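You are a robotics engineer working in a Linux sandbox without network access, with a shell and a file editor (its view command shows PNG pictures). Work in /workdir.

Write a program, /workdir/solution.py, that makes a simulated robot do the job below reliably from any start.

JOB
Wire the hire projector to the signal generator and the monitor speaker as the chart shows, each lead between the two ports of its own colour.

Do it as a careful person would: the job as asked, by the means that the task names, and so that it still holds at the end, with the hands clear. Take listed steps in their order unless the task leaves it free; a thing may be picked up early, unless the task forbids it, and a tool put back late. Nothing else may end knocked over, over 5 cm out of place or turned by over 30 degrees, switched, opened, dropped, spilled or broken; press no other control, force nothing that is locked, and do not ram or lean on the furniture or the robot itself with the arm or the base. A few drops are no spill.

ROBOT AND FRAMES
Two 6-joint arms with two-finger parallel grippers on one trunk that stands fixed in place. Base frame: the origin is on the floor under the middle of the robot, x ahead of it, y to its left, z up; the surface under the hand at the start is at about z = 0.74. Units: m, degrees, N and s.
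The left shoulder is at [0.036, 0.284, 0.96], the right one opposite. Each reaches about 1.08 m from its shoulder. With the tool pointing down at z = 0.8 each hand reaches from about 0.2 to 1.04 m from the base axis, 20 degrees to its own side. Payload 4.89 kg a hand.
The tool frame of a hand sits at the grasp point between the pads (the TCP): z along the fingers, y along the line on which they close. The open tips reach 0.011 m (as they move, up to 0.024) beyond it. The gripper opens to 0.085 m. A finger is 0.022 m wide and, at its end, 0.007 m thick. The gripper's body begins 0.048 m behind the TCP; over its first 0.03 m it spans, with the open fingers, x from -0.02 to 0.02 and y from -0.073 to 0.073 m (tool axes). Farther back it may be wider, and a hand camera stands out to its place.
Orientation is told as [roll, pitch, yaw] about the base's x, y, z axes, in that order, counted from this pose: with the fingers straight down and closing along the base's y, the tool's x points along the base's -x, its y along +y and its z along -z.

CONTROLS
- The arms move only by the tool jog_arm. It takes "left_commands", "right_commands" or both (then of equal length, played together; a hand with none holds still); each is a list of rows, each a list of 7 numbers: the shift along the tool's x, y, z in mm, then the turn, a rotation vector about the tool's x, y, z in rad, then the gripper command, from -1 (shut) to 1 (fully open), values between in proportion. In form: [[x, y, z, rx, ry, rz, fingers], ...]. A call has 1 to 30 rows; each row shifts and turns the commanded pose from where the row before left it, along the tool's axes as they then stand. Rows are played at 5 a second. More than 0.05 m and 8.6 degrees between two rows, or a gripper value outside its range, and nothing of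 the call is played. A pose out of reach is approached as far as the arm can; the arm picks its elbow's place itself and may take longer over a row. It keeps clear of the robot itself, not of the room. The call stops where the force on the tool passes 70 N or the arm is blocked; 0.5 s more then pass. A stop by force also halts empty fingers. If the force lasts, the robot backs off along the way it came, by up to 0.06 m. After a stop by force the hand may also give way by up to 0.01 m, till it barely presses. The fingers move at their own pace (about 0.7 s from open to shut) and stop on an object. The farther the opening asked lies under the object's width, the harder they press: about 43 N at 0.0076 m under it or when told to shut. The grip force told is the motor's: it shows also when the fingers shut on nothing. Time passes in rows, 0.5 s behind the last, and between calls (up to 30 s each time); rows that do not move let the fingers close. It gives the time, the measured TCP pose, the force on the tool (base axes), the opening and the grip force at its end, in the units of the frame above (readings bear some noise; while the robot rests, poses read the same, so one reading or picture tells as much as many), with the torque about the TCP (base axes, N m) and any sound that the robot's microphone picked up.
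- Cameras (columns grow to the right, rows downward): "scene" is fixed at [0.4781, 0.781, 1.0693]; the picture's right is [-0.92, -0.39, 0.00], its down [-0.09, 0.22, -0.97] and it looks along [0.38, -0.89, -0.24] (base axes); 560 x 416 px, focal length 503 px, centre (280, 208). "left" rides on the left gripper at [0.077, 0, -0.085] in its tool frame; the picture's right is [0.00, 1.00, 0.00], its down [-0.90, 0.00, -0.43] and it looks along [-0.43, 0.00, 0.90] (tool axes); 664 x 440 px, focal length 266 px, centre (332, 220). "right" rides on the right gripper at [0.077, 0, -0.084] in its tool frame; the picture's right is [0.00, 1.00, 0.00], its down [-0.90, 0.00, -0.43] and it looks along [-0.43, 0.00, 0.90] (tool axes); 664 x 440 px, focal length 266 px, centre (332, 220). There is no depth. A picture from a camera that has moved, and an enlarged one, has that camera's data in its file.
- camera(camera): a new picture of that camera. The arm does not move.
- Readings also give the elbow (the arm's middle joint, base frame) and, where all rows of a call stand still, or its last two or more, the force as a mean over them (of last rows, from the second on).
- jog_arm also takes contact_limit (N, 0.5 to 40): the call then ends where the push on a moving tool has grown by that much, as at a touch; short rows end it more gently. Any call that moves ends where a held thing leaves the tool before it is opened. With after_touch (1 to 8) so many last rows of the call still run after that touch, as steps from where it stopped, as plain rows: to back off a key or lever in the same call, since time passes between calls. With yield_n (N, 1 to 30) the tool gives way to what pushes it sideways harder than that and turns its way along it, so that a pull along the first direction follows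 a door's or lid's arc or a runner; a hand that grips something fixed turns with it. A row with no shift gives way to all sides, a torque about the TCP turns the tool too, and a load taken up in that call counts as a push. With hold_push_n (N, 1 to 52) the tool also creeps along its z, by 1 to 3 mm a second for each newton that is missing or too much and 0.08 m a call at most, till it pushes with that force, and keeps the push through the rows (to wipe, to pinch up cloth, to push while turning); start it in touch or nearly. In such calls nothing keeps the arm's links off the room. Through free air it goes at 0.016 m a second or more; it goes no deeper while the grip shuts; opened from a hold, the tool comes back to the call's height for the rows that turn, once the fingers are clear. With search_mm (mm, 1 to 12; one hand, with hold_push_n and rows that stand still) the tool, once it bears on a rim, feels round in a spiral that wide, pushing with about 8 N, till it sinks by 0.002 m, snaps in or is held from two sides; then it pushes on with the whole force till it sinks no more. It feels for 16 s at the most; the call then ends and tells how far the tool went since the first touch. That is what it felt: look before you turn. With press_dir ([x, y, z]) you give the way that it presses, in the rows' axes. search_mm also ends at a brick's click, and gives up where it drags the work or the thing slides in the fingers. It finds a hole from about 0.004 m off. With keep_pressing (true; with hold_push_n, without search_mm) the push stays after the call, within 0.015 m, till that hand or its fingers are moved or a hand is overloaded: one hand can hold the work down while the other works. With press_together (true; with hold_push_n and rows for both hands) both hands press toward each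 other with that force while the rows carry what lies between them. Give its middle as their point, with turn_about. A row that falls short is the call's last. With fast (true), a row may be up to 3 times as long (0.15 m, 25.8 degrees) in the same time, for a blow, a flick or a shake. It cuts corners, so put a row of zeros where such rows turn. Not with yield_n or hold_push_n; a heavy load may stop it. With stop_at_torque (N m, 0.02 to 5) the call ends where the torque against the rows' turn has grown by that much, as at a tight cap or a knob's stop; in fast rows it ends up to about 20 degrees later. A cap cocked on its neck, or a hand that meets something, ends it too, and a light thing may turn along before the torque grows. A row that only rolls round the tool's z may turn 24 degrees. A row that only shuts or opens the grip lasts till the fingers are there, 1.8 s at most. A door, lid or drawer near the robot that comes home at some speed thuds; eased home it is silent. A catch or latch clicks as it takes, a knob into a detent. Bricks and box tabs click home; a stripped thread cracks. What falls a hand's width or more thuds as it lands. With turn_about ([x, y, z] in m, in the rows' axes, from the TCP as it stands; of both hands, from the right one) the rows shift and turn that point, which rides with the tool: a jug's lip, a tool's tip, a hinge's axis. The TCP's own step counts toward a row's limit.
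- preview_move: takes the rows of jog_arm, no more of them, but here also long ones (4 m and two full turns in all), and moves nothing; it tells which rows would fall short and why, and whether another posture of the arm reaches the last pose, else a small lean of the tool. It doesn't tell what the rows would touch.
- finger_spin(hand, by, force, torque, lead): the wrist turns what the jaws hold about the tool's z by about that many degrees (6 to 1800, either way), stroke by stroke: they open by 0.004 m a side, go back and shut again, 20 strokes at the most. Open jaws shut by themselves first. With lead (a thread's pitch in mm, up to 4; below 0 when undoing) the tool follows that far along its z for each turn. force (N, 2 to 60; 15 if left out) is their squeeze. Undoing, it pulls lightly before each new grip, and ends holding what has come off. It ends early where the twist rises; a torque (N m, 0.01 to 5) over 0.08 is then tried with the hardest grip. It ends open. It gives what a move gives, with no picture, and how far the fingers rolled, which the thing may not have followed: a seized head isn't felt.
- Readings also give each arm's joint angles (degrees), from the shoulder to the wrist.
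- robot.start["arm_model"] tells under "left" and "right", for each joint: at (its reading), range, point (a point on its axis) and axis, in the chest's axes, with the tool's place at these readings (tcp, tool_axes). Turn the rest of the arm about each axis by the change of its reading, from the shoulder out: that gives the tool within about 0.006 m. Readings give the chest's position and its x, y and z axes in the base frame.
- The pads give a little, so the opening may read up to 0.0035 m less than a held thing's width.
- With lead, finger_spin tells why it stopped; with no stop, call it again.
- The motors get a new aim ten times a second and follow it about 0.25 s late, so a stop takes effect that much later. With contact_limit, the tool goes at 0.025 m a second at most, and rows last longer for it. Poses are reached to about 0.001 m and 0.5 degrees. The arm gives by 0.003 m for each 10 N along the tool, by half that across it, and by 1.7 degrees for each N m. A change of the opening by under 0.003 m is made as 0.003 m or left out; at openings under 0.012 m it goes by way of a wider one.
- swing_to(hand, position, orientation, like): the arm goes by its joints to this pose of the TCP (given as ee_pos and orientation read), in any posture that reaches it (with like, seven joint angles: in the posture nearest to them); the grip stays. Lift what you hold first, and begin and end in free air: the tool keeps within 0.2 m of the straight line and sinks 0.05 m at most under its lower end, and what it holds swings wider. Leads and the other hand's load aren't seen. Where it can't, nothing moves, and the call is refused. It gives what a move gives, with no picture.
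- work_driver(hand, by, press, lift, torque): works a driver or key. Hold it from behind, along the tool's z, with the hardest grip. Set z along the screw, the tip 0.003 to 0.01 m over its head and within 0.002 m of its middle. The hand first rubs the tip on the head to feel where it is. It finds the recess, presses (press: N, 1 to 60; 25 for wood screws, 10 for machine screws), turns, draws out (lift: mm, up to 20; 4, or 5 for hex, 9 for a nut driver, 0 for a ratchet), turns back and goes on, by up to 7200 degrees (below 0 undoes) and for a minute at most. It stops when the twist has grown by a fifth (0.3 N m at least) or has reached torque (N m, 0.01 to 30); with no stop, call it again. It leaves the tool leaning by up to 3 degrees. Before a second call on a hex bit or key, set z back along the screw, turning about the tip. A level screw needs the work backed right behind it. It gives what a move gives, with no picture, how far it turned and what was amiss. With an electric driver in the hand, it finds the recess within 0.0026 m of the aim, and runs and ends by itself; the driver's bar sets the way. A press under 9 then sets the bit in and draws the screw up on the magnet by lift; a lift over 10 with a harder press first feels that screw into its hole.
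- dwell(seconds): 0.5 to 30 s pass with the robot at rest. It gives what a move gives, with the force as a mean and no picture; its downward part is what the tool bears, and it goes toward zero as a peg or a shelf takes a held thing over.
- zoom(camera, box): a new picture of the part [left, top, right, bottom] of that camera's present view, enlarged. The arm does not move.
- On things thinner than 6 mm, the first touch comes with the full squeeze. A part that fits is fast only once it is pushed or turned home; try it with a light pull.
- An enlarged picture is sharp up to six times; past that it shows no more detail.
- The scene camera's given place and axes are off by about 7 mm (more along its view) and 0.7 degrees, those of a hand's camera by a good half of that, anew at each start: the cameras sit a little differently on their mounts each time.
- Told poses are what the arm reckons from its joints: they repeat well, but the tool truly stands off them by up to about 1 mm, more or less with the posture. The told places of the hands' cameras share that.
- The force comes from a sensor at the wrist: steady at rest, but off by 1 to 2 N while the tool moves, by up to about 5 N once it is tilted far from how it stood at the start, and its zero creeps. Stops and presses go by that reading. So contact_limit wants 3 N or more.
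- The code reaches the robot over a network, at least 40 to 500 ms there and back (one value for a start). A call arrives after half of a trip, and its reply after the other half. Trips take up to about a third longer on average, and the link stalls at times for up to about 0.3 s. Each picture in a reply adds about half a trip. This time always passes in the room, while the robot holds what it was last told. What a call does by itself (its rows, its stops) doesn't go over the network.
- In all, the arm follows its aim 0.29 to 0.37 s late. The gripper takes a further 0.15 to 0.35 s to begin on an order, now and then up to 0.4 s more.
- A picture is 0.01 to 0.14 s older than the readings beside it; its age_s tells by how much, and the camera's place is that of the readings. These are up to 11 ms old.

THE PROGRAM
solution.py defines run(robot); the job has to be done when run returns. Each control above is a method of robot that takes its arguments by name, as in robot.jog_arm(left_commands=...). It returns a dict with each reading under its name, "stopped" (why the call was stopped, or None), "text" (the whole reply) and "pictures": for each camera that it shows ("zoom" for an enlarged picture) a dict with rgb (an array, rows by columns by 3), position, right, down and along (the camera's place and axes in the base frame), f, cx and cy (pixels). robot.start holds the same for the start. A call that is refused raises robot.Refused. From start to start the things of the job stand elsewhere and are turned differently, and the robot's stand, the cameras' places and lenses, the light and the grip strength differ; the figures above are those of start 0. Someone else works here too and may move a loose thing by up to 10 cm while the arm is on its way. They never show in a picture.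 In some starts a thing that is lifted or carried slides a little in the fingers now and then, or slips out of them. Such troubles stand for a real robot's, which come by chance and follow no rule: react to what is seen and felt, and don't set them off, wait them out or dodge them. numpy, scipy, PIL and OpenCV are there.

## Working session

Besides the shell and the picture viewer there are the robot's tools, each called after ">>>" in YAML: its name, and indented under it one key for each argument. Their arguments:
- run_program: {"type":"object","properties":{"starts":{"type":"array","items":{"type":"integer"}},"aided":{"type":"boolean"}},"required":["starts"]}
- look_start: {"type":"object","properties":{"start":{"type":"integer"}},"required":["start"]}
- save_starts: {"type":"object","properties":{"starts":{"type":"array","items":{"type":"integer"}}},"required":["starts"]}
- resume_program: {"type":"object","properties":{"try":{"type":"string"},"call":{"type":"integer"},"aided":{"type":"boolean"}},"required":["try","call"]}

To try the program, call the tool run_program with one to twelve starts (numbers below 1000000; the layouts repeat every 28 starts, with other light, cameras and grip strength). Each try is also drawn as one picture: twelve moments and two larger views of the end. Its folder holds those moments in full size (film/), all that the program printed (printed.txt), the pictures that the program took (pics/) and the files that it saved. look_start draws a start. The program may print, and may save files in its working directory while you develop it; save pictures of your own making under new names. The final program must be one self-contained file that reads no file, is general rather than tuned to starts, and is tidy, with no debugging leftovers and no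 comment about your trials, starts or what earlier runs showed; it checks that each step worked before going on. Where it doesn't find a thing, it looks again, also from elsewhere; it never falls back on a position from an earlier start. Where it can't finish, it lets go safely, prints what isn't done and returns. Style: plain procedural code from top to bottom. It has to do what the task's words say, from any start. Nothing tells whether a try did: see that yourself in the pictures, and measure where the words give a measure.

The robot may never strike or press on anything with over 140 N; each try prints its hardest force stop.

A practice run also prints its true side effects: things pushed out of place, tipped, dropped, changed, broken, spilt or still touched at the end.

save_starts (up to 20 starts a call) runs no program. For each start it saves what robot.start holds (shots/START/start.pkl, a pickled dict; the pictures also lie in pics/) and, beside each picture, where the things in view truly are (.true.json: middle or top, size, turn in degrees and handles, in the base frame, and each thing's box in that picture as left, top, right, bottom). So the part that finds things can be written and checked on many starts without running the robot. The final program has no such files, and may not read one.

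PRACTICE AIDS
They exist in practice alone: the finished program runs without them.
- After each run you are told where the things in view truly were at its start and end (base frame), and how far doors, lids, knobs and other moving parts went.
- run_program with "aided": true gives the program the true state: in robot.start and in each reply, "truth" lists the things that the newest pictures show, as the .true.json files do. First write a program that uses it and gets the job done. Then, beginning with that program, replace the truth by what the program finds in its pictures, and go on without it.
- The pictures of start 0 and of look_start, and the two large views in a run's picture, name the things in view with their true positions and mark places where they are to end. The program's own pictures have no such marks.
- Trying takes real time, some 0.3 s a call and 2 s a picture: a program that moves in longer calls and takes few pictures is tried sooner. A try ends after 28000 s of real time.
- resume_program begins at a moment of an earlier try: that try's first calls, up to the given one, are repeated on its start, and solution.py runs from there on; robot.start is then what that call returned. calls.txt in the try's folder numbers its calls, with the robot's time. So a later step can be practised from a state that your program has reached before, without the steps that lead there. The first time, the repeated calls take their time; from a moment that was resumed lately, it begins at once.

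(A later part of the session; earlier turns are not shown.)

>>> run_program:
  starts: [32,42,47,53,38,50,45,46]

```text
start 32: the program ran to its end; ended at 823 s after 566 calls; force stops 0; side effects: none; picture: runs/019_start32/film.png
truly, at the start (base frame, m): green lead middle [0.716, 0.019, 0.743]; green plug middle [0.822, 0.075, 0.746], turned -77.0 degrees; green plug middle [0.836, 0.017, 0.746], turned -77.0 degrees; blue lead middle [0.69, 0.249, 0.743]; blue plug middle [0.781, 0.327, 0.746], turned -64.0 degrees; blue plug middle [0.808, 0.273, 0.746], turned -64.0 degrees; red lead middle [0.67, -0.073, 0.743]; red plug middle [0.79, -0.07, 0.746], turned -103.0 degrees; red plug middle [0.777, -0.129, 0.746], turned -103.0 degrees; black lead middle [0.642, 0.038, 0.744]; black plug middle [0.719, 0.128, 0.746], turned -56.0 degrees; black plug middle [0.753, 0.078, 0.746], turned -54.0 degrees; white lead middle [0.697, -0.204, 0.743]; white plug middle [0.815, -0.225, 0.746], turned -115.0 degrees; white plug middle [0.789, -0.28, 0.746], turned -115.0 degrees; orange lead middle [0.849, -0.372, 0.743]
truly, at the end (base frame, m): green lead middle [0.772, 0.175, 0.761]; green plug middle [0.867, 0.297, 0.782], turned -91.0 degrees; green plug middle [0.869, 0.054, 0.782], turned -91.0 degrees; blue lead middle [0.771, 0.142, 0.764]; blue plug middle [0.866, 0.265, 0.782], turned -91.0 degrees; blue plug middle [0.869, 0.022, 0.782], turned -91.0 degrees; red lead middle [0.77, 0.112, 0.764]; red plug middle [0.865, 0.233, 0.782], turned -91.0 degrees; red plug middle [0.869, -0.01, 0.782], turned -91.0 degrees; black lead middle [0.771, 0.073, 0.762]; black plug middle [0.862, 0.193, 0.782], turned -91.0 degrees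; black plug middle [0.866, -0.05, 0.782], turned -91.0 degrees; white lead middle [0.777, 0.012, 0.768]; white plug middle [0.864, 0.15, 0.782], turned -90.0 degrees; white plug middle [0.868, -0.126, 0.782], turned -91.0 degrees; orange lead middle [0.771, -0.229, 0.767]
All six leads are plugged in at both ends.

start 42: the program ran to its end; ended at 1291 s after 823 calls; force stops 1, the hardest at 164 N; side effects: none; picture: runs/019_start42/film.png
truly, at the start (base frame, m): green lead middle [0.715, 0.079, 0.743]; green plug middle [0.834, 0.058, 0.746], turned -115.0 degrees; green plug middle [0.808, 0.004, 0.746], turned -115.0 degrees; blue lead middle [0.683, 0.254, 0.744]; blue plug middle [0.802, 0.291, 0.746], turned -86.0 degrees; blue plug middle [0.796, 0.232, 0.746], turned -85.0 degrees; red lead middle [0.677, -0.149, 0.743]; red plug middle [0.785, -0.095, 0.746], turned -78.0 degrees; red plug middle [0.797, -0.154, 0.746], turned -78.0 degrees; black lead middle [0.663, 0.198, 0.744]; black plug middle [0.779, 0.187, 0.746], turned -108.0 degrees; black plug middle [0.76, 0.132, 0.746], turned -110.0 degrees; white lead middle [0.665, -0.266, 0.743]; white plug middle [0.776, -0.234, 0.746], turned -94.0 degrees; white plug middle [0.786, -0.295, 0.746], turned -89.0 degrees; orange lead middle [0.589, -0.287, 0.742]
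truly, at the end (base frame, m): green lead middle [0.772, 0.177, 0.762]; green plug middle [0.868, 0.294, 0.782], turned -90.0 degrees; green plug middle [0.869, 0.054, 0.782], turned -91.0 degrees; blue lead middle [0.774, 0.141, 0.764]; blue plug middle [0.868, 0.262, 0.782], turned -89.0 degrees; blue plug middle [0.869, 0.022, 0.782], turned -91.0 degrees; red lead middle [0.77, 0.111, 0.766]; red plug middle [0.868, 0.23, 0.782], turned -90.0 degrees; red plug middle [0.869, -0.01, 0.782], turned -91.0 degrees; black lead middle [0.774, 0.072, 0.763]; black plug middle [0.866, 0.19, 0.782], turned -90.0 degrees; black plug middle [0.866, -0.05, 0.781], turned -90.0 degrees; white lead middle [0.778, 0.01, 0.77]; white plug middle [0.869, 0.147, 0.782], turned -90.0 degrees; white plug middle [0.868, -0.126, 0.782], turned -91.0 degrees; orange lead middle [0.698, -0.211, 0.757]
Looking again, because carrying the orange lead ended early: stopped in row 1 (right hand): the force on the tool changed by as much as was asked; the commanded pose now lies on the row's line, as far along as the tool got
Looking again, because carrying the orange lead ended early: stopped in row 1 (right hand): the force on the tool changed by as much as was asked; the commanded pose now lies on the row's line, as far along as the tool got
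Looking again, because carrying the orange lead ended early: stopped in row 1 (right hand): the force on the tool changed by as much as was asked; the commanded pose now lies on the row's line, as far along as the tool got
Looking again, because carrying the orange lead ended early: stopped in row 1 (right hand): the force on the tool changed by as much as was asked; the commanded pose now lies on the row's line, as far along as the tool got
Looking again, because carrying the orange lead ended early: stopped in row 3 (right hand): the force on the tool changed by as much as was asked; the commanded pose now lies on the row's line, as far along as the tool got
Looking again, because carrying the orange lead ended early: stopped in row 3 (right hand): the force on the tool changed by as much as was asked; the commanded pose now lies on the row's line, as far along as the tool got
Looking again, because carrying the orange lead ended early: stopped in row 3 (right hand): the force on the tool changed by as much as was asked; the commanded pose now lies on the row's line, as far along as the tool got
Looking again, because a plug was heard to pop out
Looking again, because carrying the orange lead ended early: stopped in row 10 (right hand): the force on the tool passed its limit at 164 N (the readings are from after the stop); the commanded pose is now the measured one
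Not done: orange lead to the speaker

start 47: the program ran to its end; ended at 808 s after 555 calls; force stops 0; side effects: none; picture: runs/019_start47/film.png
truly, at the start (base frame, m): green lead middle [0.686, -0.049, 0.743]; green plug middle [0.8, -0.012, 0.746], turned -86.0 degrees; green plug middle [0.804, -0.072, 0.746], turned -86.0 degrees; blue lead middle [0.682, 0.223, 0.743]; blue plug middle [0.8, 0.249, 0.746], turned -92.0 degrees; blue plug middle [0.797, 0.189, 0.746], turned -92.0 degrees; red lead middle [0.686, -0.218, 0.743]; red plug middle [0.785, -0.15, 0.746], turned -67.0 degrees; red plug middle [0.807, -0.206, 0.746], turned -70.0 degrees; black lead middle [0.634, 0.061, 0.743]; black plug middle [0.741, 0.11, 0.746], turned -80.0 degrees; black plug middle [0.751, 0.051, 0.746], turned -80.0 degrees; white lead middle [0.698, -0.351, 0.745]; white plug middle [0.803, -0.296, 0.746], turned 121.0 degrees; white plug middle [0.807, -0.356, 0.746], turned 82.0 degrees; orange lead middle [0.791, -0.436, 0.743]
truly, at the end (base frame, m): green lead middle [0.772, 0.123, 0.761]; green plug middle [0.868, 0.244, 0.782], turned -89.0 degrees; green plug middle [0.868, 0.004, 0.782], turned -90.0 degrees; blue lead middle [0.771, 0.092, 0.764]; blue plug middle [0.868, 0.212, 0.782], turned -89.0 degrees; blue plug middle [0.868, -0.028, 0.782], turned -90.0 degrees; red lead middle [0.77, 0.06, 0.764]; red plug middle [0.868, 0.18, 0.782], turned -89.0 degrees; red plug middle [0.868, -0.06, 0.782], turned -90.0 degrees; black lead middle [0.772, 0.02, 0.762]; black plug middle [0.866, 0.139, 0.782], turned -89.0 degrees; black plug middle [0.866, -0.1, 0.782], turned -91.0 degrees; white lead middle [0.779,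 -0.04, 0.768]; white plug middle [0.869, 0.097, 0.782], turned -90.0 degrees; white plug middle [0.869, -0.176, 0.782], turned -91.0 degrees; orange lead middle [0.754, -0.276, 0.762]
All six leads are plugged in at both ends.

start 53: the program ran to its end; ended at 767 s after 507 calls; force stops 0; side effects: none; picture: runs/019_start53/film.png
truly, at the start (base frame, m): green lead middle [0.678, 0.078, 0.743]; green plug middle [0.785, 0.133, 0.746], turned -78.0 degrees; green plug middle [0.798, 0.074, 0.746], turned -78.0 degrees; blue lead middle [0.698, 0.368, 0.745]; blue plug middle [0.797, 0.409, 0.746], turned 119.0 degrees; blue plug middle [0.817, 0.36, 0.746], turned 82.0 degrees; red lead middle [0.711, -0.027, 0.743]; red plug middle [0.83, -0.014, 0.746], turned -98.0 degrees; red plug middle [0.822, -0.073, 0.746], turned -98.0 degrees; black lead middle [0.703, 0.276, 0.745]; black plug middle [0.81, 0.225, 0.746], turned 70.0 degrees; black plug middle [0.765, 0.194, 0.746], turned 28.0 degrees; white lead middle [0.691, -0.141, 0.743]; white plug middle [0.81, -0.149, 0.746], turned -109.0 degrees; white plug middle [0.791, -0.206, 0.746], turned -109.0 degrees; orange lead middle [0.703, -0.362, 0.743]
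truly, at the end (base frame, m): green lead middle [0.769, 0.273, 0.762]; green plug middle [0.86, 0.4, 0.782], turned -87.0 degrees; green plug middle [0.869, 0.154, 0.782], turned -91.0 degrees; blue lead middle [0.784, 0.243, 0.772]; blue plug middle [0.862, 0.368, 0.782], turned 93.0 degrees; blue plug middle [0.869, 0.122, 0.782], turned 89.0 degrees; red lead middle [0.769, 0.211, 0.764]; red plug middle [0.863, 0.336, 0.782], turned -87.0 degrees; red plug middle [0.869, 0.09, 0.782], turned -91.0 degrees; black lead middle [0.788, 0.172, 0.77]; black plug middle [0.863, 0.296, 0.782], turned 94.0 degrees; black plug middle [0.866, 0.05, 0.782], turned 89.0 degrees; white lead middle [0.778, 0.114, 0.778]; white plug middle [0.868, 0.253, 0.782], turned -87.0 degrees; white plug middle [0.869, -0.026, 0.782], turned -91.0 degrees; orange lead middle [0.758, -0.139, 0.762]
All six leads are plugged in at both ends.

start 38: the program ran to its end; ended at 1117 s after 674 calls; force stops 0; side effects: none; picture: runs/019_start38/film.png
truly, at the start (base frame, m): green lead middle [0.72, 0.021, 0.743]; green plug middle [0.807, 0.104, 0.746], turned -61.0 degrees; green plug middle [0.836, 0.051, 0.746], turned -61.0 degrees; blue lead middle [0.707, 0.358, 0.743]; blue plug middle [0.818, 0.403, 0.746], turned -83.0 degrees; blue plug middle [0.826, 0.343, 0.746], turned -83.0 degrees; red lead middle [0.68, -0.129, 0.744]; red plug middle [0.784, -0.062, 0.746], turned -72.0 degrees; red plug middle [0.797, -0.122, 0.746], turned -69.0 degrees; black lead middle [0.703, 0.134, 0.743]; black plug middle [0.787, 0.216, 0.746], turned -61.0 degrees; black plug middle [0.816, 0.164, 0.746], turned -61.0 degrees; white lead middle [0.675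, -0.19, 0.744]; white plug middle [0.789, -0.164, 0.746], turned -91.0 degrees; white plug middle [0.793, -0.221, 0.746], turned -92.0 degrees; orange lead middle [0.769, -0.442, 0.743]
truly, at the end (base frame, m): green lead middle [0.774, 0.231, 0.761]; green plug middle [0.869, 0.353, 0.782], turned -89.0 degrees; green plug middle [0.868, 0.104, 0.782], turned -90.0 degrees; blue lead middle [0.773, 0.197, 0.763]; blue plug middle [0.869, 0.321, 0.782], turned -89.0 degrees; blue plug middle [0.868, 0.072, 0.782], turned -90.0 degrees; red lead middle [0.777, 0.147, 0.766]; red plug middle [0.869, 0.288, 0.782], turned -89.0 degrees; red plug middle [0.868, 0.04, 0.782], turned -90.0 degrees; black lead middle [0.773, 0.126, 0.761]; black plug middle [0.866, 0.248, 0.782], turned -88.0 degrees; black plug middle [0.866, 0.0, 0.782], turned -91.0 degrees; white lead middle [0.738, 0.008, 0.754]; white plug middle [0.7, 0.036, 0.751], turned -42.0 degrees; white plug middle [0.869, -0.076, 0.782], turned -90.0 degrees; orange lead middle [0.758, -0.189, 0.762]
Looking again, because carrying the white lead ended early: stopped in row 10 (left hand): the force on the tool changed by as much as was asked; the commanded pose now lies on the row's line, as far along as the tool got
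Not done: white lead to the generator

start 50: the program ran to its end; ended at 1227 s after 625 calls; force stops 0; side effects: none; picture: runs/019_start50/film.png
truly, at the start (base frame, m): green lead middle [0.677, -0.126, 0.743]; green plug middle [0.792, -0.092, 0.746], turned -88.0 degrees; green plug middle [0.794, -0.152, 0.746], turned -88.0 degrees; blue lead middle [0.596, 0.041, 0.741]; blue plug middle [0.695, 0.109, 0.746], turned -70.0 degrees; blue plug middle [0.715, 0.053, 0.746], turned -70.0 degrees; red lead middle [0.687, -0.276, 0.743]; red plug middle [0.795, -0.222, 0.746], turned -78.0 degrees; red plug middle [0.807, -0.28, 0.746], turned -78.0 degrees; black lead middle [0.682, 0.026, 0.744]; black plug middle [0.788, 0.059, 0.746], turned -82.0 degrees; black plug middle [0.797, -0.001, 0.746], turned -81.0 degrees; white lead middle [0.674, -0.367, 0.743]; white plug middle [0.786, -0.326, 0.746], turned -84.0 degrees; white plug middle [0.792, -0.386, 0.746], turned -84.0 degrees; orange lead middle [0.798, -0.559, 0.743]
truly, at the end (base frame, m): green lead middle [0.772, 0.075, 0.764]; green plug middle [0.869, 0.195, 0.782], turned -90.0 degrees; green plug middle [0.869, -0.046, 0.782], turned -91.0 degrees; blue lead middle [0.772, 0.043, 0.762]; blue plug middle [0.869, 0.163, 0.782], turned -90.0 degrees; blue plug middle [0.869, -0.078, 0.782], turned -91.0 degrees; red lead middle [0.771, 0.011, 0.764]; red plug middle [0.869, 0.131, 0.782], turned -90.0 degrees; red plug middle [0.869, -0.11, 0.782], turned -91.0 degrees; black lead middle [0.773, -0.024, 0.76]; black plug middle [0.866, 0.091, 0.782], turned -89.0 degrees; black plug middle [0.866, -0.149, 0.782], turned -91.0 degrees; white lead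 middle [0.779, -0.089, 0.767]; white plug middle [0.868, 0.048, 0.782], turned -89.0 degrees; white plug middle [0.868, -0.226, 0.782], turned -90.0 degrees; orange lead middle [0.736, -0.53, 0.743]
Not done: orange lead to the projector, orange lead to the speaker

start 45: the program ran to its end; ended at 736 s after 489 calls; force stops 0; side effects: none; picture: runs/019_start45/film.png
truly, at the start (base frame, m): green lead middle [0.688, -0.046, 0.743]; green plug middle [0.782, 0.028, 0.746], turned -66.0 degrees; green plug middle [0.806, -0.027, 0.746], turned -66.0 degrees; blue lead middle [0.68, 0.28, 0.743]; blue plug middle [0.786, 0.336, 0.746], turned -77.0 degrees; blue plug middle [0.8, 0.278, 0.746], turned -77.0 degrees; red lead middle [0.711, -0.148, 0.743]; red plug middle [0.819, -0.094, 0.746], turned -81.0 degrees; red plug middle [0.83, -0.153, 0.746], turned -77.0 degrees; black lead middle [0.68, 0.155, 0.743]; black plug middle [0.796, 0.174, 0.746], turned -96.0 degrees; black plug middle [0.79, 0.114, 0.746], turned -96.0 degrees; white lead middle [0.66, -0.172, 0.744]; white plug middle [0.782, -0.204, 0.746], turned -112.0 degrees; white plug middle [0.732, -0.265, 0.746], turned -127.0 degrees; orange lead middle [0.592, -0.334, 0.74]
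truly, at the end (base frame, m): green lead middle [0.771, 0.175, 0.764]; green plug middle [0.869, 0.295, 0.782], turned -90.0 degrees; green plug middle [0.868, 0.054, 0.782], turned -90.0 degrees; blue lead middle [0.772, 0.143, 0.762]; blue plug middle [0.869, 0.263, 0.782], turned -90.0 degrees; blue plug middle [0.868, 0.022, 0.782], turned -90.0 degrees; red lead middle [0.771, 0.111, 0.764]; red plug middle [0.869, 0.231, 0.782], turned -90.0 degrees; red plug middle [0.868, -0.01, 0.782], turned -90.0 degrees; black lead middle [0.772, 0.071, 0.761]; black plug middle [0.866, 0.191, 0.782], turned -90.0 degrees; black plug middle [0.865, -0.05, 0.782], turned -91.0 degrees; white lead middle [0.779, 0.012, 0.768]; white plug middle [0.868, 0.148, 0.782], turned -90.0 degrees; white plug middle [0.868, -0.126, 0.782], turned -91.0 degrees; orange lead middle [0.752, -0.223, 0.763]
All six leads are plugged in at both ends.

start 46: the program ran to its end; ended at 920 s after 541 calls; force stops 0; side effects: none; picture: runs/019_start46/film.png
truly, at the start (base frame, m): green lead middle [0.693, 0.051, 0.743]; green plug middle [0.804, 0.094, 0.746], turned -84.0 degrees; green plug middle [0.813, 0.034, 0.746], turned -84.0 degrees; blue lead middle [0.632, 0.238, 0.743]; blue plug middle [0.751, 0.247, 0.746], turned -100.0 degrees; blue plug middle [0.741, 0.188, 0.746], turned -100.0 degrees; red lead middle [0.689, -0.075, 0.743]; red plug middle [0.808, -0.054, 0.746], turned -94.0 degrees; red plug middle [0.803, -0.114, 0.746], turned -94.0 degrees; black lead middle [0.621, 0.087, 0.744]; black plug middle [0.73, 0.131, 0.746], turned -83.0 degrees; black plug middle [0.738, 0.071, 0.746], turned -82.0 degrees; white lead middle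 [0.683, -0.216, 0.743]; white plug middle [0.781, -0.186, 0.746], turned -67.0 degrees; white plug middle [0.805, -0.242, 0.746], turned -67.0 degrees; orange lead middle [0.614, -0.265, 0.742]
truly, at the end (base frame, m): green lead middle [0.771, 0.223, 0.762]; green plug middle [0.868, 0.344, 0.782], turned -89.0 degrees; green plug middle [0.868, 0.104, 0.782], turned -91.0 degrees; blue lead middle [0.772, 0.19, 0.76]; blue plug middle [0.868, 0.312, 0.782], turned -89.0 degrees; blue plug middle [0.868, 0.072, 0.782], turned -91.0 degrees; red lead middle [0.77, 0.16, 0.764]; red plug middle [0.869, 0.28, 0.782], turned -89.0 degrees; red plug middle [0.868, 0.04, 0.782], turned -90.0 degrees; black lead middle [0.771, 0.12, 0.762]; black plug middle [0.866, 0.24, 0.782], turned -88.0 degrees; black plug middle [0.865, 0.0, 0.782], turned -91.0 degrees; white lead middle [0.78, 0.066, 0.768]; white plug middle [0.869, 0.198, 0.782], turned -91.0 degrees; white plug middle [0.868, -0.076, 0.782], turned -91.0 degrees; orange lead middle [0.756, -0.189, 0.762]
Looking again, because carrying the red lead ended early: stopped in row 8 (left hand): the held thing left the tool; the commanded pose is now the measured one
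All six leads are plugged in at both ends.
```

```bash
cd /workdir; ls; wc -l src/*.py; cat build.sh; cat src/10_head.py src/20_motion.py src/30_camera.py
```

```text
base.py
build.sh
ed.py
lg.sh
lib.py
lib2.py
mont.py
pics
runs
sheet.py
shots
show.py
solution.py
src
src_v1
src_v2
st.sh
start0
t_ba.py
t_ba2.py
t_blk.py
t_case.py
t_coarse.py
t_col.py
t_dim.py
t_face.py
t_find.py
t_g.py
t_mosaic.py
t_one.py
t_w.py
tools.py
v
   67 src/10_head.py
   98 src/20_motion.py
   71 src/30_camera.py
  212 src/40_ports.py
  145 src/50_plugs.py
  145 src/60_holds.py
  235 src/70_handle.py
  190 src/80_main.py
   17 src/dbg.py
   23 src/dbg_end.py
   46 src/exp1.py
   24 src/exp2.py
   37 src/exp3.py
    9 src/exp4.py
 1319 total
cd /workdir; cat src/10_head.py src/dbg.py src/[2-9]0_*.py src/dbg_end.py > solution.py; python -c "import solution"
"""Wire the projector to the signal generator and the speaker, each lead between the ports of its colour.

The hand cameras find the ports and are calibrated on them. Then each plug is found on the table,
gripped from above, carried to its port, pushed home and checked.
"""
import re
from itertools import product

import cv2
import numpy as np
from scipy.ndimage import map_coordinates
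from scipy.optimize import least_squares, minimize
from scipy.spatial.transform import Rotation

# The equipment, in m. Ports are listed by their distance from the panel's first port, to the right.
PANELS = {
    'generator': {'green': 0.0, 'blue': 0.032, 'red': 0.064, 'black': 0.104, 'white': 0.147},
    'projector': {'green': 0.0, 'blue': 0.032, 'red': 0.064, 'black': 0.104, 'yellow': 0.144,
                  'white': 0.180, 'orange': 0.218},
    'speaker': {'orange': 0.0},
}
# Each case: its left and right end along the panel, its depth and its height.
CASES = {'generator': (-0.028, 0.178, 0.16, 0.08), 'projector': (-0.029, 0.247, 0.16, 0.095),
         'speaker': (-0.07, 0.07, 0.16, 0.2)}
LEADS = {'black': ('generator', 'projector'), 'blue': ('generator', 'projector'),
         'green': ('generator', 'projector'), 'red': ('generator', 'projector'),
         'white': ('generator', 'projector'), 'orange': ('projector', 'speaker')}
HUES = {'green': (85, 175), 'blue': (200, 260), 'red': (-25, 11), 'orange': (11, 36), 'yellow': (36, 65)}
# How the leads' log(red / green) and log(blue / green) differ from those of the table top.
TINTS = {'green': (-0.92, -0.4), 'blue': (-0.52, 0.77), 'red': (1.04, 0.09), 'orange': (0.62, -0.55)}
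PORT_HEIGHT = 0.042
CABLE_LENGTH = 0.37
PLUG_RADIUS = 0.006
PLUG_HALF_LENGTH = 0.015
PLUG_WIDTH = dict.fromkeys(LEADS, 0.012) | {'black': 0.021}
PIN_LENGTH = dict.fromkeys(LEADS, 0.012) | {'black': 0.009}

# The robot.
TABLE_Z = 0.74
SIDE = {'left': 1, 'right': -1}
NEAR_DEVICES = {'left': ('generator', 'projector'), 'right': ('projector', 'speaker')}
ARM_LENGTH, WRIST_OFFSET, WRIST_LINK, WRIST_TO_TCP = 0.817, 0.134, 0.1, 0.242
OPEN = 0.085
GIVE = 0.0003  # m for each N on the tool
# The gripper and its camera as boxes in the tool's frame: the range in x, the half width in y, the range in z.
GRIPPER = [(-0.011, 0.011, 0.022, 0.0, 0.022), (-0.016, 0.016, 0.04, -0.02, 0.0), (-0.018, 0.018, 0.058, -0.04, -0.02),
           (-0.02, 0.02, 0.073, -0.08, -0.04), (-0.056, 0.1, 0.03, -0.12, -0.074), (-0.042, 0.042, 0.042, -0.2, -0.08)]

# The handling.
# The tilt of the fingers for each device; at the tall speaker the gripper has to lean farther back.
TILT = {'generator': np.radians(15), 'projector': np.radians(15), 'speaker': np.radians(24)}
GRIP_PUSH, SHOULDER_PUSH = 25, 46
SAFE_Z = TABLE_Z + 0.245  # at this height the fingers pass over all the cases
PIN_DROP = 0.02
CABLE_WIDTH = 0.004
EASY_SPAN = 0.27
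STIFF_LENGTH = 0.08  # held farther from its plug than this, a cable only drags the plug along
CELL = 0.001
UP = np.array([0.0, 0.0, 1.0])

state = {}


class Trouble(Exception):
    """A step did not work; the message says what was seen or felt."""


# ---------------------------------------------------------------- moving

def unit(v):
    return v / np.linalg.norm(v)


def heading(yaw):
    return np.array([np.cos(yaw), np.sin(yaw), 0.0])


def tool_axes(yaw, tilt, roll=0.0):
    """Tool axes with the fingers tilted from straight down toward the heading yaw (rad)."""
    return Rotation.from_euler('xyz', [roll, -tilt, yaw]).as_matrix() @ np.diag([-1.0, 1.0, -1.0])


def pose(hand):
    roll, pitch, yaw = np.radians(state['reply'][hand + '_orientation'])
    return np.array(state['reply'][hand + '_ee_pos']), tool_axes(yaw, -pitch, roll)


def reading(hand, name):
    return np.array(state['reply'][hand + '_' + name])


def play(robot, hand, rows, **options):
    """Play rows of shifts and turns with the hand's present opening; tell why they stopped, if they did."""
    fingers = float(np.clip(2 * state[hand]['opening'] / OPEN - 1, -1, 1))
    rows = [[float(v) for v in row] + [fingers] for row in rows]
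    for first in range(0, len(rows), 30):
        state['reply'] = robot.jog_arm(**{hand + '_commands': rows[first:first + 30]}, **options)
        for heard in re.findall(r'heard:(.*)', state['reply']['text']):
            state['sounds'].update(re.findall(r'\w+', heard))
        if state['reply']['stopped']:
            return state['reply']['stopped']
    return None


def travel(robot, hand, path, step=0.045, **options):
    """Go in straight lines through a list of (position, axes)."""
    position, axes = pose(hand)
    rows = []
    for goal, goal_axes in path:
        turn = Rotation.from_matrix(axes.T @ goal_axes).as_rotvec()
        count = int(max(np.linalg.norm(goal - position) / step, np.linalg.norm(turn) / 0.14)) + 1
        for k in range(count):
            now = axes @ Rotation.from_rotvec(turn * k / count).as_matrix()
            rows.append(np.r_[now.T @ (goal - position) * 1000, turn] / count)
        position, axes = goal, goal_axes
    return play(robot, hand, rows, **options)


def move(robot, hand, position, axes=None, **options):
    return travel(robot, hand, [(position, pose(hand)[1] if axes is None else axes)], **options)


def nudge(robot, hand, *shifts):
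    """Shift the hand's aim by small steps from where it lies now, whatever load the arm bears."""
    return play(robot, hand, [np.r_[shift @ pose(hand)[1] * 1000, 0, 0, 0] for shift in shifts])


def set_opening(robot, hand, opening):
    state[hand]['opening'] = opening
    play(robot, hand, [np.zeros(6)])


def spare_reach(hand, position, axes):
    """How much farther the arm could stretch with its tool at this pose."""
    shoulder = np.add(state['reply']['chest position'], state['arm_model'][hand]['point'][0])
    wrist = position - axes[:, 2] * WRIST_TO_TCP - shoulder
    pan = np.arctan2(wrist[1], wrist[0]) + SIDE[hand] * np.arcsin(min(WRIST_OFFSET / np.hypot(*wrist[:2]), 1))
    joint = wrist - WRIST_LINK * unit(np.cross(axes[:, 2], np.cross(UP, heading(pan))))
    return ARM_LENGTH - np.hypot(joint @ heading(pan), joint[2])


def nearer_hand(spot):
    return 'left' if spot[1] > 0 else 'right'


def go(robot, hand, position, axes):
    """Take the empty hand straight up, over the cases and straight down to a pose."""
    now, now_axes = pose(hand)
    if np.linalg.norm(position - now) > 0.002:
        path = [(np.r_[now[:2], max(now[2], SAFE_Z)], now_axes), (np.r_[position[:2], max(position[2], SAFE_Z)], axes)]
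        stopped = travel(robot, hand, path + [(position, axes)])
        if stopped:
            raise Trouble('the %s hand was stopped on its way: %s' % (hand, stopped))


def park(robot, hand):
    go(robot, hand, np.array([0.55, SIDE[hand] * 0.5, TABLE_Z + 0.3]), tool_axes(0, 0))


def come_over(robot, hand, position, axes):
    """Park the other hand, then bring this one to a pose."""
    park(robot, 'left' if hand == 'right' else 'right')
    go(robot, hand, position, axes)


# ---------------------------------------------------------------- cameras

def corrected(raw, error):
    """A picture with the camera's mounting error (shift and turn, in its own axes) taken out."""
    axes = np.array([raw['right'], raw['down'], raw['along']])
    return {'rgb': raw['rgb'], 'f': raw['f'], 'centre': np.array([raw['cx'], raw['cy']]), 'raw': raw,
            'position': raw['position'] + axes.T @ error[:3],
            'axes': Rotation.from_rotvec(error[3:]).as_matrix() @ axes}


def project(view, points):
    local = (points - view['position']) @ view['axes'].T
    return view['centre'] + view['f'] * local[..., :2] / np.maximum(local[..., 2:], 0.01)


def on_plane(view, pixels, point, normal):
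    """Where the lines of sight through these pixels meet a plane."""
    rays = ((pixels - view['centre']) / view['f']) @ view['axes'][:2] + view['axes'][2]
    return view['position'] + rays * ((point - view['position']) @ normal / (rays @ normal))[..., None]


def in_picture(view, points, margin=0):
    pixels = project(view, points)
    return np.all((pixels > margin) & (pixels < np.array(view['rgb'].shape[1::-1]) - margin), axis=-1)


def sample(view, image, points):
    """The values of an image of this view at a two-dimensional array of points."""
    pixels = (project(view, points) - 0.5).astype(np.float32)
    return cv2.remap(image, pixels[..., 0], pixels[..., 1], cv2.INTER_LINEAR, borderMode=cv2.BORDER_REPLICATE)


def camera_at(hand, position, axes):
    """The hand's camera as it would stand with the tool at this pose."""
    lens = state[hand]['lens']
    right, down, along = lens['axes'] @ axes.T
    raw = dict(lens['raw'], position=position + axes @ lens['position'], right=right, down=down, along=along)
    return corrected(raw, state[hand]['error'])


def facing(hand, target, axes, distance):
    """The tool position from which the camera has the target in the middle of its picture."""
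    view = camera_at(hand, np.zeros(3), axes)
    return target - view['axes'][2] * distance - view['position']


def look(robot, hand, target=None, times=1):
    """Take a picture with the hand's camera, enlarged around a point if one is given."""
    if target is None:
        return corrected(robot.camera(camera=hand)['pictures'][hand], state[hand]['error'])
    view = camera_at(hand, *pose(hand))
    half = view['centre'] / times
    middle = np.clip(project(view, target), half, 2 * view['centre'] - half)
    box = [int(round(v)) for v in np.r_[middle - half, middle + half]]
    return corrected(robot.zoom(camera=hand, box=box)['pictures']['zoom'], state[hand]['error'])


def blur(image, sigma):
    return cv2.GaussianBlur(image.astype(np.float32), (0, 0), sigma)


def ramp(value, low, high):
    return np.clip((value - low) / (high - low), 0, 1)


def hue_offset(hue, colour):
    """How many degrees a hue lies outside the colour's range; below zero inside it."""
    low, high = HUES[colour]
    return np.abs((hue - (low + high) / 2 + 180) % 360 - 180) - (high - low) / 2
```

```bash
cd /workdir; cat src/40_ports.py src/50_plugs.py
```

```text
# ---------------------------------------------------------------- finding the ports

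def panel_point(panel, distance, height):
    x, y, yaw = panel
    return np.array([x + distance * np.sin(yaw), y - distance * np.cos(yaw), height])


def port(device, colour):
    """A port's middle and the direction into it."""
    panel = state['panels'][device]
    return panel_point(panel, PANELS[device][colour], state['port_z']), heading(panel[2])


def coloured_discs(view):
    """Upright coloured discs of a port's size at a port's height, as (colour, middle)."""
    hue, saturation, value = cv2.split(cv2.cvtColor(blur(view['rgb'], 0.6) / 255, cv2.COLOR_RGB2HSV))
    found = []
    for colour in HUES:
        for least in (0.3, 0.45, 0.6, 0.72):
            mask = (hue_offset(hue, colour) < 0) & (saturation > least) & (value > 0.06)
            for outline in cv2.findContours(mask.astype(np.uint8), cv2.RETR_EXTERNAL, cv2.CHAIN_APPROX_NONE)[0]:
                pixels = outline[:, 0] + 0.5
                if len(pixels) < 12:
                    continue
                middle = on_plane(view, pixels.mean(0), UP * (TABLE_Z + PORT_HEIGHT), UP)
                if not 0.1 < middle[0] - view['position'][0] < 0.6:
                    continue
                rim = on_plane(view, pixels, middle, heading(0))
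                radii = np.linalg.norm(rim - rim.mean(0), axis=1)
                known = any(c == colour and np.linalg.norm(m - middle) < 0.01 for c, m in found)
                if 0.0068 < radii.mean() < 0.0115 and radii.std() < 0.0014 and not known:
                    found.append((colour, middle))
    return found


def rough_panels(view):
    """Sort the discs into panels: for each device seen, the middles of its ports by colour."""
    discs = coloured_discs(view)
    panels = {}
    for device in ('projector', 'generator', 'speaker'):
        ports, best = PANELS[device], {}
        for colour, middle in discs:
            if colour not in ports:
                continue
            row = {}
            for other, place in discs:
                gap = ports.get(other, 9) - ports[colour]
                if (abs(place[1] - middle[1] + gap) < 0.005 + 0.08 * abs(gap)
                        and abs(place[0] - middle[0]) < 0.006 + 0.2 * abs(gap)):
                    row[other] = place
            if device == 'speaker':
                end = panels.get('projector', {}).get('yellow')
                fits = end is not None and middle[1] < end[1] - 0.14 and abs(middle[0] - end[0]) < 0.11
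            else:
                fits = len(row) >= 3 and ('yellow' in row) == (device == 'projector')
                fits = fits and (device == 'projector' or 'projector' in panels)
            if fits and len(row) > len(best):
                best = row
        if best:
            panels[device] = best
            discs = [(c, m) for c, m in discs if m is not best.get(c)]
    return panels


def find_hole(view, middle, inward, colour, reach):
    """Match a port's opening near where it is expected; give its middle, or None if it doesn't show."""
    if not in_picture(view, middle, 15):
        return None
    cell, across = 0.0002, np.cross(UP, inward)
    half = np.array([50, 25] if colour == 'black' else [24, 24])
    spread = int(reach / cell)
    wide, high = np.meshgrid(*[np.arange(-n, n + 1) * cell for n in half])
    if colour == 'black':
        pattern = np.exp(-(np.maximum(np.abs(wide) - 0.0081, np.abs(high) - 0.0033) / 0.0005) ** 2)
    else:
        pattern = ramp(np.hypot(wide, high), 0.0019, 0.0025)
    wide, high = np.meshgrid(*[np.arange(-n, n + 1) * cell for n in half + spread])
    rgb = view['rgb'].astype(np.float32)
    patch = np.log(sample(view, rgb, middle + wide[..., None] * across + high[..., None] * UP).max(2) + 10)
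    match = cv2.matchTemplate(blur(patch, 1.5) - blur(patch, 8), blur(pattern, 1.5) - blur(pattern, 8),
                              cv2.TM_CCOEFF_NORMED)
    i, j = np.array(np.unravel_index(match[1:-1, 1:-1].argmax(), match[1:-1, 1:-1].shape)) + 1
    if match[i, j] < (0.5 if colour == 'black' else 0.7):
        return None
    shift = [k - spread + np.clip((a - c) / min(2 * (a - 2 * b + c), -1e-9), -1, 1)
             for k, (a, b, c) in ((j, match[i, j - 1:j + 2]), (i, match[i - 1:i + 2, j]))]
    hole = middle + cell * (shift[0] * across + shift[1] * UP)
    if colour in HUES:
        ring = hole + 0.0045 * np.array([[UP, -UP, across, -across]])
        hue = cv2.cvtColor(sample(view, rgb, ring) / 255, cv2.COLOR_RGB2HSV)[0, :, 0]
        if np.median(hue_offset(hue, colour)) > 15:
            return None
    return hole


def sight_ports(hand, view, reach):
    """All ports that show in a picture, as (picture, device, colour, pixel, weight)."""
    sightings = []
    for device in NEAR_DEVICES[hand]:
        for colour in PANELS[device]:
            hole = find_hole(view, *port(device, colour), colour, reach)
            if hole is not None:
                sightings.append((view['raw'], device, colour, project(view, hole), 1.0))
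    return sightings


def adjust(hand, sightings):
    """Fit the camera's mounting error and the panels' places to all sightings; give the median misfit."""
    devices = NEAR_DEVICES[hand]
    start = np.r_[state[hand]['error'], state['port_z'], np.ravel([state['panels'][device] for device in devices])]
    pictures = {id(raw): raw for raw, *_ in sightings}

    def misfits(x):
        views = {key: corrected(raw, x[:6]) for key, raw in pictures.items()}
        panels = dict(zip(devices, x[7:].reshape(-1, 3)))
        parts = [x[:6] / [0.05, 0.05, 0.08, 0.08, 0.08, 0.08], x[9::3] / 0.5, (x[6:] - start[6:])]
        for raw, device, colour, pixel, weight in sightings:
            view, point = views[id(raw)], panel_point(panels[device], PANELS[device][colour], x[6])
            scale = 1000 * (point - view['position']) @ view['axes'][2] / view['f']
            parts.append((project(view, point) - pixel) * scale * weight)
        return np.concatenate(parts)

    fit = least_squares(misfits, start, x_scale=0.01, loss='soft_l1', f_scale=0.2)
    state[hand]['error'], state['port_z'] = fit.x[:6], fit.x[6]
    state['panels'].update(zip(devices, fit.x[7:].reshape(-1, 3)))
    return np.median(np.abs(fit.fun[-2 * len(sightings):])) / 1000


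def locate_panels(robot, hand):
    """Look along the row of devices until this hand's two are seen; give the rough sightings."""
    wanted = NEAR_DEVICES[hand]
    for x, y, z in ((0.7, 0.13, 0.18), (0.68, 0.25, 0.2), (0.68, 0.02, 0.2), (0.62, 0.13, 0.24), (0.74, 0.18, 0.15)):
        move(robot, hand, np.array([x, SIDE[hand] * y, TABLE_Z + z]), tool_axes(0, 0.56))
        view = look(robot, hand)
        panels = rough_panels(view)
        if all(device in panels for device in wanted):
            break
    else:
        raise Trouble('the %s hand does not see the ports of the %s and the %s' % (hand, *wanted))
    sightings = []
    for device in wanted:
        ports = panels[device]
        first = np.mean([middle[:2] + [0, PANELS[device][c]] for c, middle in ports.items()], axis=0)
        state['panels'][device] = np.r_[first, 0.0]
        sightings += [(view['raw'], device, c, project(view, middle), 0.2) for c, middle in ports.items()]
    return sightings


def survey(robot, hand):
    """Measure the ports from several sides, which also calibrates the hand's camera."""
    sightings = locate_panels(robot, hand)
    adjust(hand, sightings)
    near = ('projector', 'blue') if hand == 'left' else ('projector', 'black')
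    far = ('generator', 'red') if hand == 'left' else ('speaker', 'orange')
    plan = [(near, 0, 35, 0.2), (near, 35, 20, 0.2), (near, 0, 0, 0.22), (near, -35, 20, 0.2),
            (far, -25, 25, 0.22), (far, 25, 25, 0.22), (far, 0, 20, 0.19)]
    for number, (target, yaw, tilt, distance) in enumerate(plan):
        axes = tool_axes(*np.radians([yaw, tilt]))
        middle = port(*target)[0]
        move(robot, hand, facing(hand, middle, axes, distance), axes)
        sightings += sight_ports(hand, look(robot, hand, middle, 2), 0.012 if number < 2 or number == 4 else 0.007)
        misfit = adjust(hand, sightings)
    if misfit > 0.0005 or len(sightings) < 25:
        raise Trouble('the pictures of the %s hand do not agree on the ports' % hand)
    debug('survey', hand, len(sightings), misfit * 1000, state[hand]['error'] * 1000, state['port_z'], state['panels'])


def follow_panel(robot, device):
    """Find a device again by the coloured rings of its ports, in case it has been pushed."""
    rings = {colour: distance for colour, distance in PANELS[device].items() if colour in HUES}
    panel, centre = state['panels'][device], np.mean(list(rings.values()))
    middle = panel_point(panel, centre, state['port_z'])
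    hand, axes = nearer_hand(middle), tool_axes(0, np.radians(20))
    come_over(robot, hand, facing(hand, middle, axes, 0.33), axes)
    view = look(robot, hand, middle, 2)
    hue, saturation, _ = cv2.split(cv2.cvtColor(blur(view['rgb'], 0.6) / 255, cv2.COLOR_RGB2HSV))
    masks = {colour: blur((hue_offset(hue, colour) < 0) * ramp(saturation, 0.35, 0.55), 1.5) for colour in rings}
    angles = np.radians(np.r_[np.arange(0, 360, 45), np.arange(0, 181, 45)])
    radii, weights = np.repeat([0.0065, 0.0115], [8, 5]), np.repeat([1 / 8, -1 / 5], [8, 5])

    def match(shifts, turn):
        right = np.cross(heading(panel[2] + turn), UP)
        outline = radii[:, None] * (np.outer(np.cos(angles), right) + np.outer(np.sin(angles), UP))
        return np.mean([sample(view, masks[colour], middle + shifts[:, None] + (distance - centre) * right + outline)
                        @ weights for colour, distance in rings.items()], axis=0) - 0.3 * abs(turn)

    for reach in (0.015, 0.11):
        shift, turn = np.zeros(3), 0.0
        for steps, turn_step in ((np.arange(-reach, reach, 0.003), 0.06), (0.0007 * np.arange(-8, 9), 0.012)):
            shifts = shift + np.array(list(product(steps, steps, [0])))
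            turns = turn + turn_step * np.arange(-6, 7)
            scores = np.array([match(shifts, trial) for trial in turns])
            i, j = np.unravel_index(scores.argmax(), scores.shape)
            shift, turn = shifts[j], turns[i]
        debug('follow', device, float(scores.max()), shift * 1000, float(np.degrees(turn)))
        if scores.max() > 0.5:
            yaw = panel[2] + turn
            state['panels'][device] = np.r_[panel_point([*(middle + shift)[:2], yaw], -centre, 0)[:2], yaw]
            return


def prepare(robot):
    state.update(reply=robot.start, arm_model=robot.start['arm_model'], panels={}, port_z=TABLE_Z + PORT_HEIGHT,
                 seated=set(), loose={colour: [] for colour in LEADS}, sought=set(), sounds=set(),
                 moves=dict.fromkeys(LEADS, 0), misses=dict.fromkeys(LEADS, 0))
    for hand in SIDE:
        raw, (position, axes) = robot.start['pictures'][hand], pose(hand)
        lens = {'raw': raw, 'position': axes.T @ (raw['position'] - position),
                'axes': np.array([raw['right'], raw['down'], raw['along']]) @ axes}
        state[hand] = {'lens': lens, 'error': np.zeros(6), 'opening': OPEN, 'aim': 0.0}


# ---------------------------------------------------------------- finding the plugs

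def solids():
    """The cases and the seated plugs as boxes: origin, axes (inward, right, up), low corner, high corner."""
    boxes = []
    for device, panel in state['panels'].items():
        left, right, depth, height = CASES[device]
        origin, inward = panel_point(panel, 0, TABLE_Z), heading(panel[2])
        axes = np.array([inward, np.cross(inward, UP), UP])
        boxes.append((origin, axes, (-0.003, left - 0.003, 0), (depth, right + 0.003, height + 0.003)))
        for colour in PANELS[device]:
            if (device, colour) in state['seated']:
                half = PLUG_WIDTH[colour] / 2 + 0.002
                boxes.append((port(device, colour)[0], axes, (-0.042, -half, -0.008), (0, half, 0.008)))
    return boxes


def table_map(hand, view):
    """The picture redrawn on the table top, with a layer for each lead that tells where it shows."""
    level = UP * (TABLE_Z + PLUG_RADIUS)
    size = np.array(view['rgb'].shape[1::-1])
    outline = on_plane(view, size * np.array([[0, 0], [1, 0], [1, 1], [0, 1]]), level, UP)[:, :2]
    origin = np.maximum(outline.min(0), view['position'][:2] - [0.2, 0.4])
    end = np.minimum(outline.max(0), view['position'][:2] + [0.33, 0.4])
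    x, y = np.meshgrid(*[np.arange(a, b, CELL) for a, b in zip(origin, end)], indexing='ij')
    points = np.stack([x, y, np.full(x.shape, level[2])], axis=-1)
    hidden = np.zeros(view['rgb'].shape[:2], np.uint8)
    boxes = [base + np.array(list(product(*zip(low, high)))) @ axes for base, axes, low, high in solids()]
    for corners in boxes + finger_corners(hand):
        cv2.fillConvexPoly(hidden, cv2.convexHull(project(view, corners).astype(np.int32)), 1)
    framed = in_picture(view, points, 1)
    seen = framed & (sample(view, hidden, points) == 0)

    light = np.log(sample(view, blur(view['rgb'], 0.4 * CELL * view['f'] / 0.28), points) + 8)
    tone = np.stack([light.mean(2), light[..., 0] - light[..., 1], light[..., 2] - light[..., 1]], axis=-1)
    usual = np.median(tone[seen], axis=0)
    bare = (seen & (np.linalg.norm((tone - usual) / [0.6, 0.08, 0.08], axis=-1) < 1))[..., None]
    tone -= (blur(tone * bare, 18) + 0.01 * usual) / (blur(bare, 18)[..., None] + 0.01)
    brightness, tint = tone[..., 0], tone[..., 1:]
    strength = np.linalg.norm(tint, axis=-1) + 1e-6
    layers = {}
    for colour, full in TINTS.items():
        share = tint @ full / np.dot(full, full)
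        layers[colour] = ramp(share, 0.3, 0.6) * ramp(tint @ unit(np.array(full)) / strength, 0.85, 0.93)
    grey = (1 - ramp(strength, 0.3, 0.4)) * ramp(tint[..., 1] - 0.5 * tint[..., 0] + 0.03 * np.minimum(brightness, 0), 0.05, 0.12)
    layers['white'] = grey * ramp(brightness, -0.4, -0.2)
    wider_than_white_plugs = cv2.getStructuringElement(cv2.MORPH_ELLIPSE, (17, 17))
    glare = cv2.morphologyEx(np.uint8(layers['white'] * seen > 0.4), cv2.MORPH_OPEN, wider_than_white_plugs)
    layers['black'] = np.where(glare, grey, grey - layers['white'])
    not_table = np.pad(np.uint8((blur(grey, 2) > 0.1) | ~framed), 45, constant_values=1)
    seen &= cv2.morphologyEx(not_table, cv2.MORPH_OPEN, np.ones((45, 45)))[45:-45, 45:-45] == 0
    layers = {colour: (layer * seen).astype(np.float32) for colour, layer in layers.items()}
    return {'view': view, 'origin': origin, 'framed': framed.astype(np.float32), 'seen': seen.astype(np.float32),
            'layers': layers, 'any': np.minimum(sum(layers.values()), 1)}


def finger_corners(hand):
    """A box around the fingers, which hide what lies behind them."""
    position, axes = pose(hand)
    half = float(reading(hand, 'finger_gap')) / 2
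    boxes = []
    for side in (-1, 1):
        tip = [(x, side * (half + y), 0.023 - 0.25 * half) for x in (-0.013, 0.013) for y in (-0.001, 0.009)]
        root = [(x, side * y, -0.05) for x in (-0.02, 0.02) for y in (0, 0.075)]
        boxes.append(position + np.array(tip + root) @ axes.T)
    return boxes


def patch(table, layer, place, along, across, outside=0.0):
    """A layer's values on a grid laid out from a place (x, y, yaw), ahead of it and to its left."""
    a, b = np.meshgrid(along, across, indexing='ij')
    x = place[0] + a * np.cos(place[2]) - b * np.sin(place[2]) - table['origin'][0]
    y = place[1] + a * np.sin(place[2]) + b * np.cos(place[2]) - table['origin'][1]
    return map_coordinates(layer, [x / CELL, y / CELL], order=1, cval=outside)


def seen_from(place, point):
    """How far a point lies ahead of a place and to its left."""
    dx, dy = point[:2] - place[:2]
    return np.array([dx * np.cos(place[2]) + dy * np.sin(place[2]), dy * np.cos(place[2]) - dx * np.sin(place[2])])


def ahead(place, distance):
    return place + distance * heading(place[2])


def span(low, high):
    return np.arange(low, high + 0.0005, 0.001)


def plug_fit(table, colour, place):
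    """How well a plug's outline fits at a place, up to 1: body, pin and cable, and none of its colour around."""
    half, front = PLUG_WIDTH[colour] / 2, PLUG_HALF_LENGTH
    along, across = span(-0.0345, 0.0345), span(-half - 0.0045, half + 0.0045)
    own, anything = [patch(table, layer, place, along, across) for layer in (table['layers'][colour], table['any'])]
    a, b = np.meshgrid(along, np.abs(across), indexing='ij')
    body = (np.abs(a) < front) & (b < half)
    sides = (np.abs(a) < front) & (b > half)
    shoulders = (np.abs(np.abs(a) - front - 0.003) < 0.003) & (b < half) & (b > np.where(a < 0, 0.004, half - 0.003))
    tail, beyond = (b < 0.002) & (a < -front), (b < 0.002) & (a > front + PIN_LENGTH[colour] + 0.001)
    filled = 0.55 * own + 0.45 * anything
    return (filled[body].mean() - 0.7 * own[sides].mean() - 0.5 * own[shoulders].mean()
            + 0.3 * (filled[tail].mean() - own[beyond].mean() - 1))


def fit_plug(table, colour, trials):
    """Refine the best of some trial places; give the fit and the place (x, y, yaw of the body)."""
    place = max(trials, key=lambda trial: plug_fit(table, colour, trial))
    simplex = place + np.vstack([np.zeros(3), np.diag([0.002, 0.002, 0.12])])
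    fit = minimize(lambda trial: -plug_fit(table, colour, trial), place, method='Nelder-Mead',
                   options={'initial_simplex': simplex, 'xatol': 0.001, 'fatol': 0.001})
    return -fit.fun, fit.x


def find_plugs(table, colour):
    """The loose plugs of one colour, the best first, each as its fit and its place."""
    thick = blur(table['layers'][colour], 0.35 * PLUG_WIDTH[colour] / CELL)
    found = []
    for _ in range(10):
        i, j = np.unravel_index(thick.argmax(), thick.shape)
        if thick[i, j] < 0.45:
            break
        cv2.circle(thick, (int(j), int(i)), 14, 0, -1)
        middle = table['origin'] + CELL * np.array([i, j])
        score, place = fit_plug(table, colour, [ahead(np.r_[middle, yaw], shift) for shift in (-0.007, 0, 0.007)
                                                for yaw in np.radians(np.arange(-180, 180, 15))])
        if all(patch(table, table[layer], place, span(-0.035, front), span(-0.01, 0.01)).mean() > 0.93
               for layer, front in (('framed', 0.027), ('seen', 0.008))):
            found.append((score, place))
    plugs = []
    for score, place in sorted(found, key=lambda pair: -pair[0]):
        apart = [np.abs(seen_from(other, place)) > [0.035, 0.8 * PLUG_WIDTH[colour]] for _, other in plugs]
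        if score > 0.45 and all(np.any(gaps) for gaps in apart):
            plugs.append((score, place))
    return plugs


def look_down(robot, hand, spot, times=2):
    """Map the table around a spot from above."""
    axes = tool_axes(0, 0)
    position = np.array([np.clip(spot[0] + 0.02, 0.6, 0.9), spot[1], SAFE_Z])
    while spare_reach(hand, position, axes) < 0.01:
        position += [-0.008, 0.005 * SIDE[hand], 0]
    come_over(robot, hand, position, axes)
    return table_map(hand, look(robot, hand, np.array([spot[0] - 0.03, spot[1], TABLE_Z]), times))
```

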